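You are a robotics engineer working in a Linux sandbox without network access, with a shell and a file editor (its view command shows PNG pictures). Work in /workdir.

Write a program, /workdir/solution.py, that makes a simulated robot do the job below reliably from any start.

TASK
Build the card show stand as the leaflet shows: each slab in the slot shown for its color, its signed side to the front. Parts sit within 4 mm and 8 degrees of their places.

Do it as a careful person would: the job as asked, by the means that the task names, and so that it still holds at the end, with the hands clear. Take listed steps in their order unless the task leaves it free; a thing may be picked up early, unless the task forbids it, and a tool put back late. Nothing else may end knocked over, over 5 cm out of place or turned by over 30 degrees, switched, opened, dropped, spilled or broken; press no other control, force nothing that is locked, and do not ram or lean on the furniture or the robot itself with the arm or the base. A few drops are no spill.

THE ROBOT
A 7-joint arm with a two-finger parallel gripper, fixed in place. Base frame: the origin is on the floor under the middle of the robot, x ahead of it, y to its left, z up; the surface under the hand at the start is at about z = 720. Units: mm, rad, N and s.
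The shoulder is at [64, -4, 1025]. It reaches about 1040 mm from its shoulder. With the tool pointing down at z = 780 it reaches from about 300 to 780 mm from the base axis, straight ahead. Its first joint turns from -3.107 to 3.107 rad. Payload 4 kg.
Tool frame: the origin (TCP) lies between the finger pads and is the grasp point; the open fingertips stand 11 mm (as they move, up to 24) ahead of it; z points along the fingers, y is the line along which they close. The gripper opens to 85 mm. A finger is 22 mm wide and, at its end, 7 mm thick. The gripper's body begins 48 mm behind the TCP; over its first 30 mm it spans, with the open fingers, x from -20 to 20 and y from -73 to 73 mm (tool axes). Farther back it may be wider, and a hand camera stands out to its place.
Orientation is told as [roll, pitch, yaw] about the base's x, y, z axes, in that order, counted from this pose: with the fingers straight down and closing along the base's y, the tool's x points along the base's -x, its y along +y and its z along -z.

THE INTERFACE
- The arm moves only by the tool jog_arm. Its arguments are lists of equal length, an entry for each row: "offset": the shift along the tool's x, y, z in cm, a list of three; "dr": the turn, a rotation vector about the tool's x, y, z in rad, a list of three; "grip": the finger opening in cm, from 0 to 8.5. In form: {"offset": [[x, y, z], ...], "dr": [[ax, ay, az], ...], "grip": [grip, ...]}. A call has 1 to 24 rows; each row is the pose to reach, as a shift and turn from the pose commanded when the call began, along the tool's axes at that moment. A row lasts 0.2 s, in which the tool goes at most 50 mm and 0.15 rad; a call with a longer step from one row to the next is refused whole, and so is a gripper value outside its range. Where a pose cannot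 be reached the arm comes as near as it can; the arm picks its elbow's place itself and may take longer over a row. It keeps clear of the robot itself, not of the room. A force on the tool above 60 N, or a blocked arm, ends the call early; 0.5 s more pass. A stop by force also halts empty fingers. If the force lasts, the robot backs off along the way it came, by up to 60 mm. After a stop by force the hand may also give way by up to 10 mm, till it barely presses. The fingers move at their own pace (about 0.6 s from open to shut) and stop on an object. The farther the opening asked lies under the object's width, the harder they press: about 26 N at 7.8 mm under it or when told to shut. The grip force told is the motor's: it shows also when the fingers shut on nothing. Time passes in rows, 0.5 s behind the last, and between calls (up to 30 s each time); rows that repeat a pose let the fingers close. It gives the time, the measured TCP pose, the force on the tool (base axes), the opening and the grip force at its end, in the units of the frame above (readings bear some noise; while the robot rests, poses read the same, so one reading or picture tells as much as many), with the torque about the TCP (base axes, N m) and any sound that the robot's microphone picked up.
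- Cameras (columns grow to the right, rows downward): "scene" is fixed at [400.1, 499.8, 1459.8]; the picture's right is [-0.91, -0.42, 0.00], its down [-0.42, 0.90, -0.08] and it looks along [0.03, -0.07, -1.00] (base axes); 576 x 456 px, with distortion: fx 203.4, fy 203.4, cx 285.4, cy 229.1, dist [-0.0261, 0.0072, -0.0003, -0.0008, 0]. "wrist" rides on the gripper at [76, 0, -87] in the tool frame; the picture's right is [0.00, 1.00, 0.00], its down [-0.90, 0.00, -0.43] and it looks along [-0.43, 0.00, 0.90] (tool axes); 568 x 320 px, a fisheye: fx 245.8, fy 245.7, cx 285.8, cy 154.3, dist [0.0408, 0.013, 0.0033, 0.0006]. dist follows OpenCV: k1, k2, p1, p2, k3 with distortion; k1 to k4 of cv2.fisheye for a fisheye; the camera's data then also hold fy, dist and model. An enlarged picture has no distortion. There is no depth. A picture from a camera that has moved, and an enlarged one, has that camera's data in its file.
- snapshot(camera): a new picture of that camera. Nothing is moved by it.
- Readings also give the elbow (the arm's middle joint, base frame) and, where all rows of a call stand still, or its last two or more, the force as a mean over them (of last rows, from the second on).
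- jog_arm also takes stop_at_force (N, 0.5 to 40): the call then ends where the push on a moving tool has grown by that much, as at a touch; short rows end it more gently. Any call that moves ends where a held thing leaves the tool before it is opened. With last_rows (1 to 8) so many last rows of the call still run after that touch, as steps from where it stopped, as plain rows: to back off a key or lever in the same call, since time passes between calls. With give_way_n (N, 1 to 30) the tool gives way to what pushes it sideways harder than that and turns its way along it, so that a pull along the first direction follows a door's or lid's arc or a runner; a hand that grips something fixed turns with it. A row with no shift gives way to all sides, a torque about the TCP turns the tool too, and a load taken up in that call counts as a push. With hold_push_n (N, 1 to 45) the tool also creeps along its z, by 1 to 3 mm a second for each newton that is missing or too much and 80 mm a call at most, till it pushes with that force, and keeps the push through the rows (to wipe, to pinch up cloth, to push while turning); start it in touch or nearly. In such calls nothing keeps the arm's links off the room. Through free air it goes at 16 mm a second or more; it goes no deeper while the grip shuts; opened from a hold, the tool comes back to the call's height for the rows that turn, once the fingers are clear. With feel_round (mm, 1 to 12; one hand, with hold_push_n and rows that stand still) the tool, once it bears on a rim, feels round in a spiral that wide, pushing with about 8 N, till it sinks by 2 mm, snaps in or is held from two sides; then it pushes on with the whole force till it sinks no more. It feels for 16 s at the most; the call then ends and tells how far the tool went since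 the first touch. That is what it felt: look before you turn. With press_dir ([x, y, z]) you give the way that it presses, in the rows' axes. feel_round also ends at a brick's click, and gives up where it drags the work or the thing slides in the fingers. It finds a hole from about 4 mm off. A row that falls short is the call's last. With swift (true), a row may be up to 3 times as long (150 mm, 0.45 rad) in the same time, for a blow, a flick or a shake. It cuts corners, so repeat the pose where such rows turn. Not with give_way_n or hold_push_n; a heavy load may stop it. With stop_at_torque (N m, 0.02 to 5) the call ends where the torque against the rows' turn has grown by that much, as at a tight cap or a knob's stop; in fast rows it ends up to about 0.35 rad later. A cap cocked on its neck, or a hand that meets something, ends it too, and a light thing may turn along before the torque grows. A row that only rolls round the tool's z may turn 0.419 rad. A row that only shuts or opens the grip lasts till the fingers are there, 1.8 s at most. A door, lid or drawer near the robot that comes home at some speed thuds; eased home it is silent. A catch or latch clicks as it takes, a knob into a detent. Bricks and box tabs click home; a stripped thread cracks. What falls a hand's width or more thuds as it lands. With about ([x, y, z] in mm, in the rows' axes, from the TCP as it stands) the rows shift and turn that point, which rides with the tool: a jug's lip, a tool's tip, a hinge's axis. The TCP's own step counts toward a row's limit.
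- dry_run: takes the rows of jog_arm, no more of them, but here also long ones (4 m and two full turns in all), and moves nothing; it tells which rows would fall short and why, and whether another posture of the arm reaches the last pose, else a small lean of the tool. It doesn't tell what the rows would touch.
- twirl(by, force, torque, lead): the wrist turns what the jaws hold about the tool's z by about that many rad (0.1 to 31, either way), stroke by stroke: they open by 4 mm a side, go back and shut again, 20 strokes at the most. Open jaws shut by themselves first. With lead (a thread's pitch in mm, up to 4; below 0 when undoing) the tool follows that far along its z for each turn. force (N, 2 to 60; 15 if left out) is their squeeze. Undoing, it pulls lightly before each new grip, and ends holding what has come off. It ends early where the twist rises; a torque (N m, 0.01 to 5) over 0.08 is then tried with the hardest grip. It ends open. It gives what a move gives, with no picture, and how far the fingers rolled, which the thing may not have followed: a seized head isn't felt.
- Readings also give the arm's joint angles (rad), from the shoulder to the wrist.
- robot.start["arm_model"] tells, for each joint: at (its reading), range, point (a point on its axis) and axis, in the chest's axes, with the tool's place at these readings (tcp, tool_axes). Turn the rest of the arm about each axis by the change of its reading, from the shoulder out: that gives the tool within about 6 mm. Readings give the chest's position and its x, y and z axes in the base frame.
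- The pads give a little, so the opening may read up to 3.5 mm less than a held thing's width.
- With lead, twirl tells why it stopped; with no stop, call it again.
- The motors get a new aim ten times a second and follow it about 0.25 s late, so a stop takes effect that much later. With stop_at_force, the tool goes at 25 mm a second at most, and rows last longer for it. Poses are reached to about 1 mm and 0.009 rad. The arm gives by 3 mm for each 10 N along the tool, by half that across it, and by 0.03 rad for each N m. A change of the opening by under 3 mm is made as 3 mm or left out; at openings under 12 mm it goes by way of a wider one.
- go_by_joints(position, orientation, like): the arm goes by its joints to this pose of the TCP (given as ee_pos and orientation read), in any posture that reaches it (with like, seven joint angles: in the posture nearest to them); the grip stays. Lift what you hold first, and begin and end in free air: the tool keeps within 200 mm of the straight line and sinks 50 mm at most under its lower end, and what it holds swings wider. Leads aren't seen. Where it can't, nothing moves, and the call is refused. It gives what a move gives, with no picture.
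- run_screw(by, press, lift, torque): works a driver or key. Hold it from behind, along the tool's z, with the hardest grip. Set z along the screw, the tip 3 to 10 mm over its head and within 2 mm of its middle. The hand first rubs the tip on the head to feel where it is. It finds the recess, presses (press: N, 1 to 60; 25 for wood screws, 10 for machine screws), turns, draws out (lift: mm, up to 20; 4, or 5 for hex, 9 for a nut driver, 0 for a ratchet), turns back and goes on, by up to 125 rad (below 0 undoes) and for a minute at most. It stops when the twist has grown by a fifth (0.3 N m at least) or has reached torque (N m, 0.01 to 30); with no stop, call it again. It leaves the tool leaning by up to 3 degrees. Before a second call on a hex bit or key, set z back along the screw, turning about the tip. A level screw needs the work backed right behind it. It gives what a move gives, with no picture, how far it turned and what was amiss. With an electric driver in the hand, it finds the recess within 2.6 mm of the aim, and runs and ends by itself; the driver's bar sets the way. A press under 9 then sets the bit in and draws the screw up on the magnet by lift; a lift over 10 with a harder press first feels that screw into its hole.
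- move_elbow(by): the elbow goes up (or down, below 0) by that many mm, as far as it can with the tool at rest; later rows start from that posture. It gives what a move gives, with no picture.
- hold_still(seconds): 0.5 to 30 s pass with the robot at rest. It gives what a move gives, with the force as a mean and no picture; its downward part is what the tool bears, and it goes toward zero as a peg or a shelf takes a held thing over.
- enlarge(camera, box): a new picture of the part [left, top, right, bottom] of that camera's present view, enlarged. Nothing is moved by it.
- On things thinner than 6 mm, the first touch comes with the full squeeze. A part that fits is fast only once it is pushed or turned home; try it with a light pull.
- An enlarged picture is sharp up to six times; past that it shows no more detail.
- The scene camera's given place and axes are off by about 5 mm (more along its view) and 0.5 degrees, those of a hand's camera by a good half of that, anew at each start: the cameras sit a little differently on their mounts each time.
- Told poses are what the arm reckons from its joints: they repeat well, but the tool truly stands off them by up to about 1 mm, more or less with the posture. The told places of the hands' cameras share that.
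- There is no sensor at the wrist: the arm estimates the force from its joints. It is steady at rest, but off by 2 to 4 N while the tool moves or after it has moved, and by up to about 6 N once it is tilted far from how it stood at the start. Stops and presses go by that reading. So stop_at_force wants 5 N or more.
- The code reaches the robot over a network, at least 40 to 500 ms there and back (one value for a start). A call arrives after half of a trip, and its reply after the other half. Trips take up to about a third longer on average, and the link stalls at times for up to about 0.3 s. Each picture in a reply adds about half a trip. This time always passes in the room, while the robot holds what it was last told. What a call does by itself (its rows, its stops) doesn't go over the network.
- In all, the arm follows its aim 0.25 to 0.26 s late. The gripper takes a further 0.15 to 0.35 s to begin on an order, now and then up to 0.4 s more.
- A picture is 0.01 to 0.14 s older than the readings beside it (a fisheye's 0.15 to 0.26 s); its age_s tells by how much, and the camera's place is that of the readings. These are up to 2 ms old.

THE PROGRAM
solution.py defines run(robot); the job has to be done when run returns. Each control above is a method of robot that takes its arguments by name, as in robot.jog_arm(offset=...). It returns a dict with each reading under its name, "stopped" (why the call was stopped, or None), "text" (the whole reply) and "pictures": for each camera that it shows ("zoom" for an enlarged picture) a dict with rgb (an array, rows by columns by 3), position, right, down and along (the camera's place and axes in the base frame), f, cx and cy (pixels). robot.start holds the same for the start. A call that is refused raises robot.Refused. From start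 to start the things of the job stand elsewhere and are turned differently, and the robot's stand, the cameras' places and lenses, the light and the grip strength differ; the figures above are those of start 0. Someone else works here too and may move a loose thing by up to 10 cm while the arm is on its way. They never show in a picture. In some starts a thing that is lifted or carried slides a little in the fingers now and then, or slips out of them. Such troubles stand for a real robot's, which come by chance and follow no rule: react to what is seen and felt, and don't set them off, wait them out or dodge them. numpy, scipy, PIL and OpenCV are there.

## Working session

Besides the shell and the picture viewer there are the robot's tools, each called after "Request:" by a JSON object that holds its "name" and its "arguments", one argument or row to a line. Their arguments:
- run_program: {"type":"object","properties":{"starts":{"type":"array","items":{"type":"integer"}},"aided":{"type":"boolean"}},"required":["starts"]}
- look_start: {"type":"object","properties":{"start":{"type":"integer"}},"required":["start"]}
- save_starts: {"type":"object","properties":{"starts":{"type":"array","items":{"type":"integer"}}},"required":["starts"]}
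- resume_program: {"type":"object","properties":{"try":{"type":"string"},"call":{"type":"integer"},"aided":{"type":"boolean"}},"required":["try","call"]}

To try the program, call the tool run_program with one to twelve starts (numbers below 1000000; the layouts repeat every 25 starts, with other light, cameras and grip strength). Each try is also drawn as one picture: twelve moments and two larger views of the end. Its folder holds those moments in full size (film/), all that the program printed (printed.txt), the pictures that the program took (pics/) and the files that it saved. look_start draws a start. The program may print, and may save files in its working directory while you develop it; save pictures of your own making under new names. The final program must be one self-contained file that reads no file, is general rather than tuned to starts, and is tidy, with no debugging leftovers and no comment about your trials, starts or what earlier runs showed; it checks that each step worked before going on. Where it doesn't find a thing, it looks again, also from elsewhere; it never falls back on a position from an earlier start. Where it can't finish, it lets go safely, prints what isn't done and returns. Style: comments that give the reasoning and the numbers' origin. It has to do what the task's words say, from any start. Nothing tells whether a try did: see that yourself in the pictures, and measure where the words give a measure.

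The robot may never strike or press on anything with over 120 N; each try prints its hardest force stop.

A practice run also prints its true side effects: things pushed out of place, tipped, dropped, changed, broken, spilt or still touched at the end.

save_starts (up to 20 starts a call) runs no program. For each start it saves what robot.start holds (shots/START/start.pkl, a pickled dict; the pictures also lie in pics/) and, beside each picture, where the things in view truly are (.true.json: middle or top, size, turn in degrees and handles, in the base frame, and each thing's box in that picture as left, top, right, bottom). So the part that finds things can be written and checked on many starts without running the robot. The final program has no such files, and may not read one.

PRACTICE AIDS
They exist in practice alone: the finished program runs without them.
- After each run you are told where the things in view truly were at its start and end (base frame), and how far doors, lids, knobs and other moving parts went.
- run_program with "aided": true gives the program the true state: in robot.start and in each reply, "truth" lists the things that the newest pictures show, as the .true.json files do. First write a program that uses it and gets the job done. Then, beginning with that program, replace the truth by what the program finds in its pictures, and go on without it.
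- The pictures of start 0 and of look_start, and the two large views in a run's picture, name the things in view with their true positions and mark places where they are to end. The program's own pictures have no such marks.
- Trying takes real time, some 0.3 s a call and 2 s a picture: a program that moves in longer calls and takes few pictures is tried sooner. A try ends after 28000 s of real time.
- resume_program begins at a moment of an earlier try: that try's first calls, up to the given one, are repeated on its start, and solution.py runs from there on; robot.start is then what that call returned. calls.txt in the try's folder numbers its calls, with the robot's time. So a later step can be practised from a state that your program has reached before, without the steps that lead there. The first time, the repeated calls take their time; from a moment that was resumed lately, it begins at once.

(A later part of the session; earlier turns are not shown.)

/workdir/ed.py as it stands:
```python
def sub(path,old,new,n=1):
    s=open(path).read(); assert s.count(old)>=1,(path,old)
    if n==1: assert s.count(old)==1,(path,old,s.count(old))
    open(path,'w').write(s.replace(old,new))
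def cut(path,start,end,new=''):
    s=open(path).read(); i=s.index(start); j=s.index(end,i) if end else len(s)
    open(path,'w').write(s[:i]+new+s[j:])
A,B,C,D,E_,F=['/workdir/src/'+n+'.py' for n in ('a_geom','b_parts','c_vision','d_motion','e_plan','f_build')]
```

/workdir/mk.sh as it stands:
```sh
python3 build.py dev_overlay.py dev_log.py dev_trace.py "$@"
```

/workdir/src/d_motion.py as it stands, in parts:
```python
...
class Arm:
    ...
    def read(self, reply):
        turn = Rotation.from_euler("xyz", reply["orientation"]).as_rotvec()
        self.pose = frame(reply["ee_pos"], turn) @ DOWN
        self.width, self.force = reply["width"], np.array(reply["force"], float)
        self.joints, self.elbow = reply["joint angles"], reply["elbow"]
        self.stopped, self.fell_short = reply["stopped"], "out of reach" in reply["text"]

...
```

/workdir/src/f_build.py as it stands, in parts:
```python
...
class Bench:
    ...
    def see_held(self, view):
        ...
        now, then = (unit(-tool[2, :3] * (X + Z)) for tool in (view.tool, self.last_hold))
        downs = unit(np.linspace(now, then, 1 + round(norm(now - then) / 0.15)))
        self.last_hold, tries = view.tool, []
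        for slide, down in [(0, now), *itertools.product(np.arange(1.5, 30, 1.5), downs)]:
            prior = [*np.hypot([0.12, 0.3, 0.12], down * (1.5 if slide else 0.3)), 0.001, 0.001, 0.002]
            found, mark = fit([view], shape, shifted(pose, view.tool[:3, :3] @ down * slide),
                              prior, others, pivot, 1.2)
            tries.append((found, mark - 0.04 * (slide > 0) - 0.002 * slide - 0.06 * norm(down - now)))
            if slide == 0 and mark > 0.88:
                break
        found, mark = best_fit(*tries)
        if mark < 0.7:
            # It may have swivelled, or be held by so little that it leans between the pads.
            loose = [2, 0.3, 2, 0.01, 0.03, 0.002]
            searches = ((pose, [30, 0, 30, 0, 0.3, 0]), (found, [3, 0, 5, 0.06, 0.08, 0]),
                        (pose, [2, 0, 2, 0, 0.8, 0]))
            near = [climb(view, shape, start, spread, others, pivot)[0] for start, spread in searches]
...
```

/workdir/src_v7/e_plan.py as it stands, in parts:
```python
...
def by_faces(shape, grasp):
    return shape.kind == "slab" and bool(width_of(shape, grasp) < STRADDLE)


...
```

```bash
cd /workdir; sed -n 420,790p src/f_build.py
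```

```text
            high, better = best_fit(*(fit(views, shape, guess, [0.7, 0.7, 4, lean, 0.02, 0.01], others, pivot)
                                      for guess in near))
            if better > mark + 0.1:
                return high, better
        return pose, mark


# ----------------------------------------------------------------------------
# The job
# ----------------------------------------------------------------------------
# Where a blocked part is tried next, in mm: along the pads, between which it may have
# swivelled unseen, and across them. The steps are a little under the joints' play.
PECKS = ((0, 0), (0, 0), (1.2, 0), (-1.2, 0), (0, 0.9), (0, -0.9), (2.4, 0), (-2.4, 0), (3.6, 0), (-3.6, 0))
ATTEMPTS = 8              # grips on one part; turning a fallen one round takes up to three
TROUBLES, SEARCHES = 25, 2    # fresh starts in all, and for parts that were not found


class Builder(Bench):
    def __init__(self, robot):
        super().__init__(robot)
        self.failed = []          # tool poses at which a grip did not work out
        self.setbacks = 0         # with the present grip

    def in_the_way(self, part, seat):
        """The loose parts that take up a seat's room."""
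        solid = part.shape.solid.at(seat.pose())
        return [other for other in self.parts if other in self.known(part) and not other.built
                and solid.gap(other.solid(), LEAST_GAP) < LEAST_GAP]

    def seat_lists(self, part, to_stand=True):
        """Where a part can go, best first: in the stand, or where it can be taken anew."""
        shape = part.shape

        def free(seats):
            return [seat for seat in seats if not self.in_the_way(part, seat)]

        def plain(*turns):
            tops = [top for top in (self.foam, self.base) if top.pose is not None]
            return plain_seats(shape, [frame(turn=t * np.pi / 2) for t in turns], tops, self.room(part))

        if to_stand and part.side_known and all(p.built for p in part.needs):
            yield free([part.seat])
        if shape.kind == "slab" and self.rack.pose is not None:
            yield free([Seat(self.rack, frame((x, y, -RACK_DEEP)), spins(2), RACK_DEEP)
                        for x, y in RACK_SLOTS])
        if shape.kind == "post" and self.foam.pose is not None:
            yield free([Seat(self.foam, frame((x, y, 0)), spins(4), FOOT) for x, y in FOAM_HOLES])
        yield plain(*{"slab": [X, -X], "post": [X], "rail": [0 * X]}[shape.kind])
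        if shape.kind == "rail":
            yield plain(Y, -Y)        # stood on its end, it can be laid down on any side

    def pick(self, part):
        """Grips a part and lifts it clear. Where it has been moved meanwhile, the grip is planned anew."""
        arm = self.arm
        part.attempts += 1
        for _ in range(4):
            grip = plan_grip(part, self.seat_lists(part), self.room(part), self.failed)
            if grip is None:
                self.push(part)
                raise Trouble(f"the {part.name} could not be gripped where it was")
            self.failed.append(part.pose @ grip.grasp)
            arm.opening = grip.opening
            self.travel(straight(part.pose @ grip.grasp, fingertip(grip.opening), grip.approach)(1))
            outside, gripped = arm.aim, False
            try:
                gripped = not self.see_loose(part) and self.close_on(part, grip)
            finally:
                if not gripped:
                    arm.grip(grip.opening)
                    arm.feel(line(arm.aim, outside), 25)
            self.failed.pop()
            if gripped:
                break
        else:
            raise Trouble(f"the {part.name} keeps shifting")
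        # The pads centre the part and square it; the rest of its pose stays as it was seen.
        slip = inv(grip.grasp) @ inv(part.pose) @ arm.pose
        self.grasp = grip.grasp @ frame(slip[:3, 3] * (X + Z), turn_of(slip) * Y)
        self.held, self.last_hold, self.setbacks, part.built = part, arm.pose, 0, False
        for shift in grip.shifts:
            if not arm.feel(line(arm.aim, shifted(arm.aim, shift)), 18):
                raise Trouble(f"the {part.name} does not come out")

    def close_on(self, part, grip):
        """Feels its way round the part and grips it. False if a last look shows it has shifted."""
        arm, tip = self.arm, fingertip(grip.opening)
        for start, end in ((1, 0.2), (0.2, 0)):
            way = straight(part.pose @ grip.grasp, tip, grip.approach)
            arm.go(line(arm.aim, way(start)))
            arm.settle(tip, put(way(start), tip))
            # A touch in the last 2 mm is with what the part lies on.
            if not arm.feel(stretch(way, start, end), 12) and norm(put(arm.pose, tip) - put(way(0), tip)) > 2:
                raise Trouble(f"the fingers met something on the way to the {part.name}")
            if end and self.see_loose(part):
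                return False
        arm.settle(tip, put(way(0), tip))
        arm.grip(0)
        if not -3.5 < arm.width - width_of(part.shape, grip.grasp) < 1.5:
            raise Trouble(f"the fingers missed the {part.name}")
        return True

    def push(self, part):
        """Pushes a fallen part to where it may be gripped. Gives the part up if that can't be done."""
        arm, in_hole = self.arm, part.shape.kind != "rail" and upright(part.pose)
        plan = None if in_hole else plan_push(part, self.room(part), self.failed)
        if plan is None:
            part.attempts = ATTEMPTS
            return
        first, last = plan
        self.failed.append(first)
        arm.opening, above = 0, shifted(first, Z * 30)
        self.travel(above)
        self.forget(part)
        arm.feel(line(arm.aim, first), 7, step=3.0)
        behind = arm.aim
        arm.feel(line(behind, last @ inv(first) @ behind), 10)
        arm.go(line(arm.aim, shifted(behind, Z * LEAST_GAP)))

    def best_placing(self):
        part = self.held
        for seats in self.seat_lists(part, self.setbacks < 2):
            placing = cheapest(placings(part, seats, self.grasp, self.room()))[1]
            if placing:
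                return placing
        self.setbacks += 3
        raise Trouble(f"the {part.name} can't be put in as it is held")

    def carry(self):
        """Brings the held part over its seat, with a look from above before coming down."""
        arm = self.arm
        for _ in range(5):
            placing = self.best_placing()
            self.cross_to(placing.pose(-40) @ self.grasp)
            if self.see_joint(placing.seat, placing.seat.carrier.solid().dots()):
                continue
            hover, tip = placing.pose(-HOVER) @ self.grasp, self.tip()
            rise = put(arm.aim, tip)[2] - put(hover, tip)[2]
            way = column(hover, tip, rise)
            arm.go(line(arm.aim, way(1)), stretch(way, 1, 25 / rise))
            # Should the part have slid since, it touches early.
            if arm.feel(stretch(way, 25 / rise, 0), 10):
                return placing
            arm.go(column(arm.aim, tip, 25))
        raise Trouble(f"the {self.held.name} keeps shifting")

    def insert(self, placing):
        """Feels the part into its seat; where it bears on the rim, looks and tries again.

        Returns False if the part or the seat has shifted so that the way needs planning anew.
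        """
        arm, tip = self.arm, self.held.shape.tip
        closing = unit(arm.aim[:3, 1] * (X + Y))
        # A post's chamfer leads it in under a firmer push; other parts would swivel in the pads.
        push = 14 if self.held.shape.kind == "post" and placing.depth else 7
        for along, across in PECKS:
            if self.see_joint(placing.seat):
                return False
            aside = along * np.cross(closing, Z) + across * closing
            over, inside = shifted(placing.pose(-2.5), aside), placing.pose(placing.depth)
            if not arm.feel(line(arm.aim, over @ self.grasp), 12):
                raise Trouble(f"the {self.held.name} touches too early")
            arm.settle(self.tip(), put(over, tip))
            # On a plain top it goes on until it touches.
            way = put(inside, tip) + aside - put(over, tip) - Z * 6 * (not placing.depth)
            start = arm.aim
            arm.feel(line(start, shifted(start, way)), push, step=2.0)
            self.check_grip()
            if put(arm.pose, self.tip())[2] < put(inside, tip)[2] + max(0.45 * placing.depth, 2):
                return True
            arm.go(line(arm.aim, shifted(start, Z * (HOVER - 2.5))))
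        raise Trouble(f"the {self.held.name} does not go in")

    def check_grip(self):
        if self.arm.width < width_of(self.held.shape, self.grasp) - 3.5:
            raise Trouble(f"the {self.held.name} slipped out of the fingers")

    def release(self, placing):
        arm, part = self.arm, self.held
        drift = (arm.pose - placing.pose(placing.depth) @ self.grasp)[:3, 3] * (X + Y)
        parting = shifted(placing.parting(self.grasp), drift)
        arm.grip(placing.opening)
        self.held, part.pose = None, placing.seat.pose()
        if placing.seat is not part.seat:
            part.pose = part.pose @ placing.spin
        if placing.guided:
            arm.follow(samples(line(arm.aim, parting), 4.0, 0.03)[1:])
        # The fingers have to be clear of the part's top before their opening changes again.
        under = part.solid().dots()[:, 2].max() - hand(placing.opening).at(arm.aim).dots()[:, 2].min()
        arm.go(column(arm.aim, self.tip(), max(LOOK_RISE, under + 15)))

    def check_built(self, part, views):
        part.built = False
        part.pose, mark = self.see_built(part, views)
        self.note_built(part)
        if mark < 0.55 or not part.built:
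            self.forget(part)
            raise Trouble(f"the {part.name} is not in its place")

    def deliver(self):
        """Puts the held part in the stand, or else down where it can be taken in a better way."""
        part = self.held
        for _ in range(4):
            placing = self.carry()
            if self.insert(placing):
                break
        else:
            raise Trouble(f"the {part.name} keeps shifting")
        self.release(placing)
        if placing.seat is part.seat:
            view = self.arm.look(part.solid().dots())
            self.see_stand(view)
            self.check_built(part, [view])

    def set_down(self):
        """Lowers what the fingers hold, however it sits there, on a free top, and lets go."""
        arm, room = self.arm, self.room()
        spots = [put(top.pose, (x, y, 0)) for top in (self.foam, self.base) if top.pose is not None
                 for x in (-60, 0, 60) for y in (-40, 0, 40)]
        tools = [tool_at(spot + Z * 90, yaw) for spot in spots for yaw in np.arange(8) * np.pi / 4]
        moving = hand(FULL_OPEN) + self.load()
        # The most room round the hand and the part's foot, at the least strain.
        tool = min(tools, key=lambda t: strain(t) - min(
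            room.distance(t[:3, 3] - Z * np.array([[0], [30]])).min(),
            moving.at(shifted(t, Z * 70)).gap(room, 60)) / 30)
        self.travel(shifted(tool, Z * 110))
        arm.feel(column(arm.aim, fingertip(0), tool[2, 3] - 64 - arm.aim[2, 3]), 7, step=4.0)
        arm.grip(arm.width + 20)

    def straighten(self, part):
        """Stands a leaning slab upright: the parted fingers take its top and guide it over the slot."""
        arm, room, opened = self.arm, self.room(part), hand(STRADDLE)
        tip, target = fingertip(STRADDLE), part.seat.pose()
        top = Z * (SLAB_HIGH - 7)
        lean = put(part.pose, top) - put(target, top)

        def work_out(first, last):
            return squeeze(room, (line(first, last), opened), (column(first, tip, 110), opened),
                           (column(last, tip, 110), opened)), (first, last)

        options, rolls = [], (0, 0.09, -0.09, 0.17, 0.25)
        for yaw, tilt, roll in itertools.product((0, np.pi), np.arange(-3, 4) / 5, rolls):
            tool = target @ frame(top, X * roll) @ tool_at((0, 0, 0), yaw, tilt) @ frame(-tip)
            # It rests on the finger toward which it leans, 2.75 mm off their middle.
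            first, last = shifted(tool, lean), shifted(tool, -1.8 * unit(lean))
            options.append((abs(tilt) + 2 * abs(roll) + strain(first, last),
                            functools.partial(work_out, first, last)))
        poses = cheapest(options)[1]
        if poses is None:
            self.forget(part)
            raise Trouble(f"the {part.name} leans and can't be reached")
        arm.opening, way = STRADDLE, column(poses[0], tip, 20)
        self.travel(way(1))
        arm.settle(tip, put(way(1), tip))
        if arm.feel(stretch(way, 1, 0), 8):
            arm.follow(samples(line(arm.aim, poses[1]), 2.0, 0.03)[1:], rest=4)
        arm.go(column(arm.aim, tip, LOOK_RISE))

    def inspect(self):
        """Looks the finished stand over. Returns the slabs that lean by over 1.7 degrees.

        That much puts a slab's top 4 mm and its middle 2 mm off its place.
        """
        slabs = [part for part in self.parts if part.shape.kind == "slab"]
        caps = np.vstack([put(part.seat.pose(), part.shape.core + np.outer([-40, 0, 40], X))
                          for part in slabs])
        views = self.views_round(caps + Z * 16, 3, self.room())
        for view in views:
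            # The stand itself tells where the camera was, so that all views agree.
            before = self.base.pose
            self.see_stand(view)
            view.pose = before @ inv(self.base.pose) @ view.pose
            self.move_stand(before)
        for part in slabs:
            self.check_built(part, views)
        return [part for part in slabs if norm(turn_of(part.offset())[:2]) > 0.03]

    def recover(self):
        """Gets clear after a step that did not work out. Returns where things may have fallen.

        Returns None where the part is still well held and another try is due.
        """
        arm, part = self.arm, self.held
        around = put(arm.pose, self.tip())
        arm.read(arm.call("hold_still", seconds=1.0))
        if part and arm.width < 2:
            self.held = None
            self.forget(part)
        arm.feel(column(arm.aim, self.tip(), 40), 25, step=10.0)
        if self.held:
            self.setbacks += 1
            if self.setbacks < 4 and arm.width > width_of(part.shape, self.grasp) - 3.5:
                return None
            self.set_down()
            around, self.held = put(arm.pose, self.tip()), None
            self.forget(part)
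        arm.go(column(arm.aim, self.tip(), max(1000 - arm.aim[2, 3], 0)))
        return around

    def next_part(self):
        """The leaflet's next part, or what lies in its place; a later one where it can't be had."""
        for part in self.parts:
            if not part.built and part.pose is not None and all(p.built for p in part.needs):
                part = (self.in_the_way(part, part.seat) + [part])[0]
                if part.attempts < ATTEMPTS:
                    return part
        return None

    def work(self):
        """Builds on until all is done or a step does not work out. Returns what is not in place."""
        while self.held or self.next_part():
            if not self.held:
                part = self.next_part()
                self.look_for_label(part)
                self.pick(part)
            self.deliver()
        if all(part.built for part in self.parts):
            leaning = self.inspect()
            for _ in range(4):
                for part in leaning:
                    self.straighten(part)
                leaning = leaning and self.inspect()
            return leaning
        return [part for part in self.parts if not part.built]

    def build(self):
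        """Returns the parts that are not in their places."""
        troubled, searches = False, 0
        for _ in range(TROUBLES):
            try:
                around = self.recover() if troubled else None
                if not self.held:
                    self.survey(around)
                missing = self.work()
                # With the other parts out of the way, one that was hidden may show.
                unseen = [part.name for part in missing if part.pose is None]
                if not unseen or searches == SEARCHES:
                    return missing
                searches += 1
                raise Trouble(f"the {unseen[0]} was not found")
            except (Trouble, ValueError) as trouble:
                # ValueError is what numpy makes of a picture that leaves a fit without data.
                print(f"Trying again: {trouble}.")
                troubled = True
        return [part for part in self.parts if not part.built] or self.parts

    def leave(self):
        """Lets go of anything still held and lifts the hand clear."""
        if self.held:
            self.set_down()
            self.held = None
        self.arm.go(column(self.arm.aim, self.tip(), max(HIGH - self.arm.aim[2, 3], 0)))


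def run(robot):
    builder = Builder(robot)
    missing = builder.build()
    try:
        builder.leave()
    except Trouble as trouble:
        print(f"The hand may not be clear: {trouble}.")
    if missing:
        print("Not done:", ", ".join(part.name for part in missing))
    else:
        print("The stand is built.")
```

```bash
cd /workdir; grep -n "def by_faces" -A8 src/*.py; cat v1.py; cat evheld.py; cat evshow.py
```

```text
src/e_plan.py:24:def by_faces(shape, grasp):
src/e_plan.py-25-    return shape.kind == "slab" and bool(width_of(shape, grasp) < STRADDLE)
src/e_plan.py-26-
src/e_plan.py-27-
src/e_plan.py-28-def strain(*tools):
src/e_plan.py-29-    """A cost for coming near the arm's limits; infinite beyond them, or with the hand near level."""
src/e_plan.py-30-    if not all(tool[2, 2] < -0.4 and reachable(tool) for tool in tools):
src/e_plan.py-31-        return np.inf
src/e_plan.py-32-    far, bend, roll, _ = np.abs([posture(tool) for tool in tools]).T
import os
TH=float(os.environ.get('TH',0.95)); SW=float(os.environ.get('SW',0.015)); EW=float(os.environ.get('EW',0)); PEN=float(os.environ.get('PEN',0.04))
def see_held(self, view):
        shape, others, pose = self.held.shape, self.room(), view.tool @ inv(self.grasp)
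        pivot = self.grasp @ frame(fingertip(self.arm.width) - Z * 8)
        now, then = (unit(-tool[2, :3] * (X + Z)) for tool in (view.tool, self.last_hold))
        downs = unit(np.linspace(now, then, 1 + round(norm(now - then) / 0.15)))
        self.last_hold, tries = view.tool, []
        def ends(found):
            s=Sighting(view,shape,found,others,1.0)
            chosen=visible(view,shape,found,others)[0]
            cross=(np.abs(shape.tangent[chosen]@self.grasp[:3,1])>0.9)&~s.faint
            near=(np.abs(s.misses(found))<np.maximum(0.5,0.9*s.grain))&(s.strength>0.018)
            w=cross*s.share*np.where(s.border,1,0.5)
            return (w@near+0.75)/(w.sum()+0.75)
        for slide, down in [(0, now), *itertools.product(np.arange(1.5, 30, 1.5), downs)]:
            prior = [*np.hypot([0.12, 0.3, 0.12], down * (1.5 if slide else 0.3)), 0.001, SW if slide else 0.001, 0.002]
            found, mark = fit([view], shape, shifted(pose, view.tool[:3, :3] @ down * slide),
                              prior, others, pivot, 1.2)
            e=ends(found) if EW else 1
            tries.append((found, mark - EW*(1-e) - PEN * (slide > 0) - 0.002 * slide - 0.06 * norm(down - now),mark))
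            if slide == 0 and tries[0][1] > TH:
                break
        found, _, mark = best_fit(*tries)
        if mark < 0.7:
            loose = [2, 0.3, 2, 0.01, 0.03, 0.002]
            searches = ((pose, [30, 0, 30, 0, 0.3, 0]), (found, [3, 0, 5, 0.06, 0.08, 0]),
                        (pose, [2, 0, 2, 0, 0.8, 0]))
            near = [climb(view, shape, start, spread, others, pivot)[0] for start, spread in searches]
            free, better = best_fit(*(fit([view], shape, guess, loose, others, pivot) for guess in near))
            if better > mark + 0.1:
                found, mark = free, better - 0.1
        if mark < 0.55:
            raise Trouble(f"the {self.held.name} is not in the hand as it was")
        self.grasp = inv(found) @ view.tool
        return stride(pose, found, 2.0, 0.02) > 1
Builder.see_held=see_held
exec(open('/workdir/t27.py').read().split("if __name__")[0])
import multiprocessing as mp
D=pickle.load(open('held2.pkl','rb'))
def one(i):
    d=D[i]; b,st=load(d['path']); b.arm.width=d['width']; b.last_hold=d['last']
    view=View(d['pic'],st['mount'],d['tool'],d['width'],st['gain']); g0=b.grasp
    try: b.see_held(view)
    except Trouble: return None
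    sh=b.held.shape
    return dict(run=d['run'],n=d['n'],kind=sh.kind,count=d['count'],stops=d['stops'],truth=d['truth'],width=d['width'],
                c0=put(inv(g0),sh.middle),c=put(inv(b.grasp),sh.middle),t0=put(inv(g0),sh.tip),t=put(inv(b.grasp),sh.tip),turn=turn_of(inv(b.grasp)@g0)[1])
if __name__=='__main__':
    if len(sys.argv)>2: exec(open(sys.argv[2]).read())
    with mp.Pool(2) as p: R=p.map(one,range(len(D)),chunksize=10)
    pickle.dump(R,open(sys.argv[1],'wb'))
import pickle,sys,numpy as np
np.set_printoptions(precision=1,suppress=True)
Rs=[pickle.load(open(f,'rb')) for f in sys.argv[1:]]
for R in Rs:
    for kind in ('post','rail','slab'):
        e=np.array([r['c']-r['truth'] for r in R if r and r['truth'] is not None and r['kind']==kind])
        print(kind,len(e),'med',np.median(e,0),'mad',1.48*np.median(abs(e-np.median(e,0)),0),'>2:',(abs(e[:,[0,2]]-np.median(e,0)[[0,2]]).max(1)>2).sum(),'>3:',(abs(e[:,[0,2]]-np.median(e,0)[[0,2]]).max(1)>3).sum())
    print('lost',sum(r is None for r in R))
for rs in zip(*Rs):
    r=rs[0]
    if any(x is None for x in rs): print([x and (x['run'],x['n']) for x in rs]); continue
    if r['truth'] is None: continue
    bad=max(abs((x['c']-x['truth'])[[0,2]]).max() for x in rs)>2.6
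    diff=max(np.linalg.norm(x['t']-r['t']) for x in rs)>0.9
    if (bad and len(rs)==1) or diff:
        print(r['run'][:3]+r['run'][9:],r['n'],r['kind'],'w%.0f'%r['width'],'c',r['count'],'st',r['stops'],'true-prior',(r['truth']-r['c0'])[[0,2]],' | '.join('%s tip %s'%((x['c']-x['c0'])[[0,2]],(x['t']-x['t0'])[[0,2]]) for x in rs))
```

```bash
cd /workdir; cp -r src src_v8; python3 - <<'E'
exec(open('ed.py').read())
sub(F,"""        self.last_hold, tries = view.tool, []
        for slide, down in""","""        self.last_hold, tries = view.tool, []
        # A slab that slides in its own plane keeps most of its edges in place, so it has to fit better.
        unmoved = 0.95 if by_faces(shape, self.grasp) else 0.88
        for slide, down in""")
sub(F,"if slide == 0 and mark > 0.88:","if slide == 0 and mark > unmoved:")
E
sh mk.sh; time python3 evheld.py R3.pkl; python3 evshow.py R0.pkl R3.pkl
```

```text
2662 lines
post 454 med [-0.  -0.  -0.2] mad [0.6 0.6 0.7] >2: 11 >3: 3
rail 195 med [ 0.1 -0.1 -0. ] mad [0.5 0.5 0.6] >2: 2 >3: 2
slab 685 med [ 0.   0.  -0.2] mad [0.5 0.5 0.6] >2: 19 >3: 6
lost 0
post 454 med [-0.  -0.  -0.2] mad [0.6 0.6 0.7] >2: 11 >3: 3
rail 195 med [ 0.1 -0.1 -0. ] mad [0.5 0.5 0.6] >2: 2 >3: 2
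slab 685 med [ 0.   0.  -0.1] mad [0.5 0.5 0.6] >2: 10 >3: 2
lost 0
026100 357 slab w6 c 1 st 0 true-prior [-0.1  3.1] [0.2 0.8] tip [0.2 0.8] | [0.  2.7] tip [0.  2.7]
026111 343 slab w6 c 2 st 0 true-prior [-0.5  3.2] [0.2 0.4] tip [0.2 0.4] | [0.  2.8] tip [0.  2.8]
027125 435 slab w6 c 0 st 0 true-prior [0.2 3.4] [0.3 0.5] tip [0.3 0.5] | [0.  2.6] tip [0.1 2.6]
027125 438 slab w6 c 1 st 0 true-prior [-0.4  2.6] [0.1 0.5] tip [0.1 0.5] | [-0.1  1.9] tip [-0.1  1.9]
027128 611 slab w6 c 1 st 0 true-prior [-0.6  4.2] [0.  0.2] tip [0.  0.2] | [0.1 3.4] tip [0.1 3.4]
027130 557 slab w6 c 2 st 0 true-prior [-1.   4.4] [0.1 0.7] tip [0.1 0.7] | [-0.   3.5] tip [-0.   3.5]
035175 444 slab w6 c 0 st 0 true-prior [-0.4  2.2] [0.2 0.5] tip [0.2 0.5] | [0.  2.6] tip [0.  2.6]
035175 447 slab w6 c 1 st 0 true-prior [-0.2  1.3] [0.1 0.3] tip [0.1 0.3] | [-0.1  1.9] tip [-0.1  1.9]
035175 542 slab w6 c 0 st 0 true-prior [-0.1  3.4] [0.  0.1] tip [0.  0.1] | [-0.   4.3] tip [-0.   4.3]
035175 545 slab w6 c 1 st 1 true-prior [-0.2  3.5] [0.1 0.3] tip [0.2 0.3] | [-0.1  4.1] tip [-0.1  4.1]
035178 1034 slab w6 c 0 st 0 true-prior [-1.3  3. ] [0.2 0.5] tip [0.2 0.5] | [-0.2  2.9] tip [-0.2  2.9]
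035178 1037 slab w6 c 1 st 1 true-prior [-1.7  3. ] [0.  0.2] tip [0.  0.2] | [-0.1  2.1] tip [-0.1  2.1]
real	1m57.103s
user	3m40.437s
sys	0m8.371s
```

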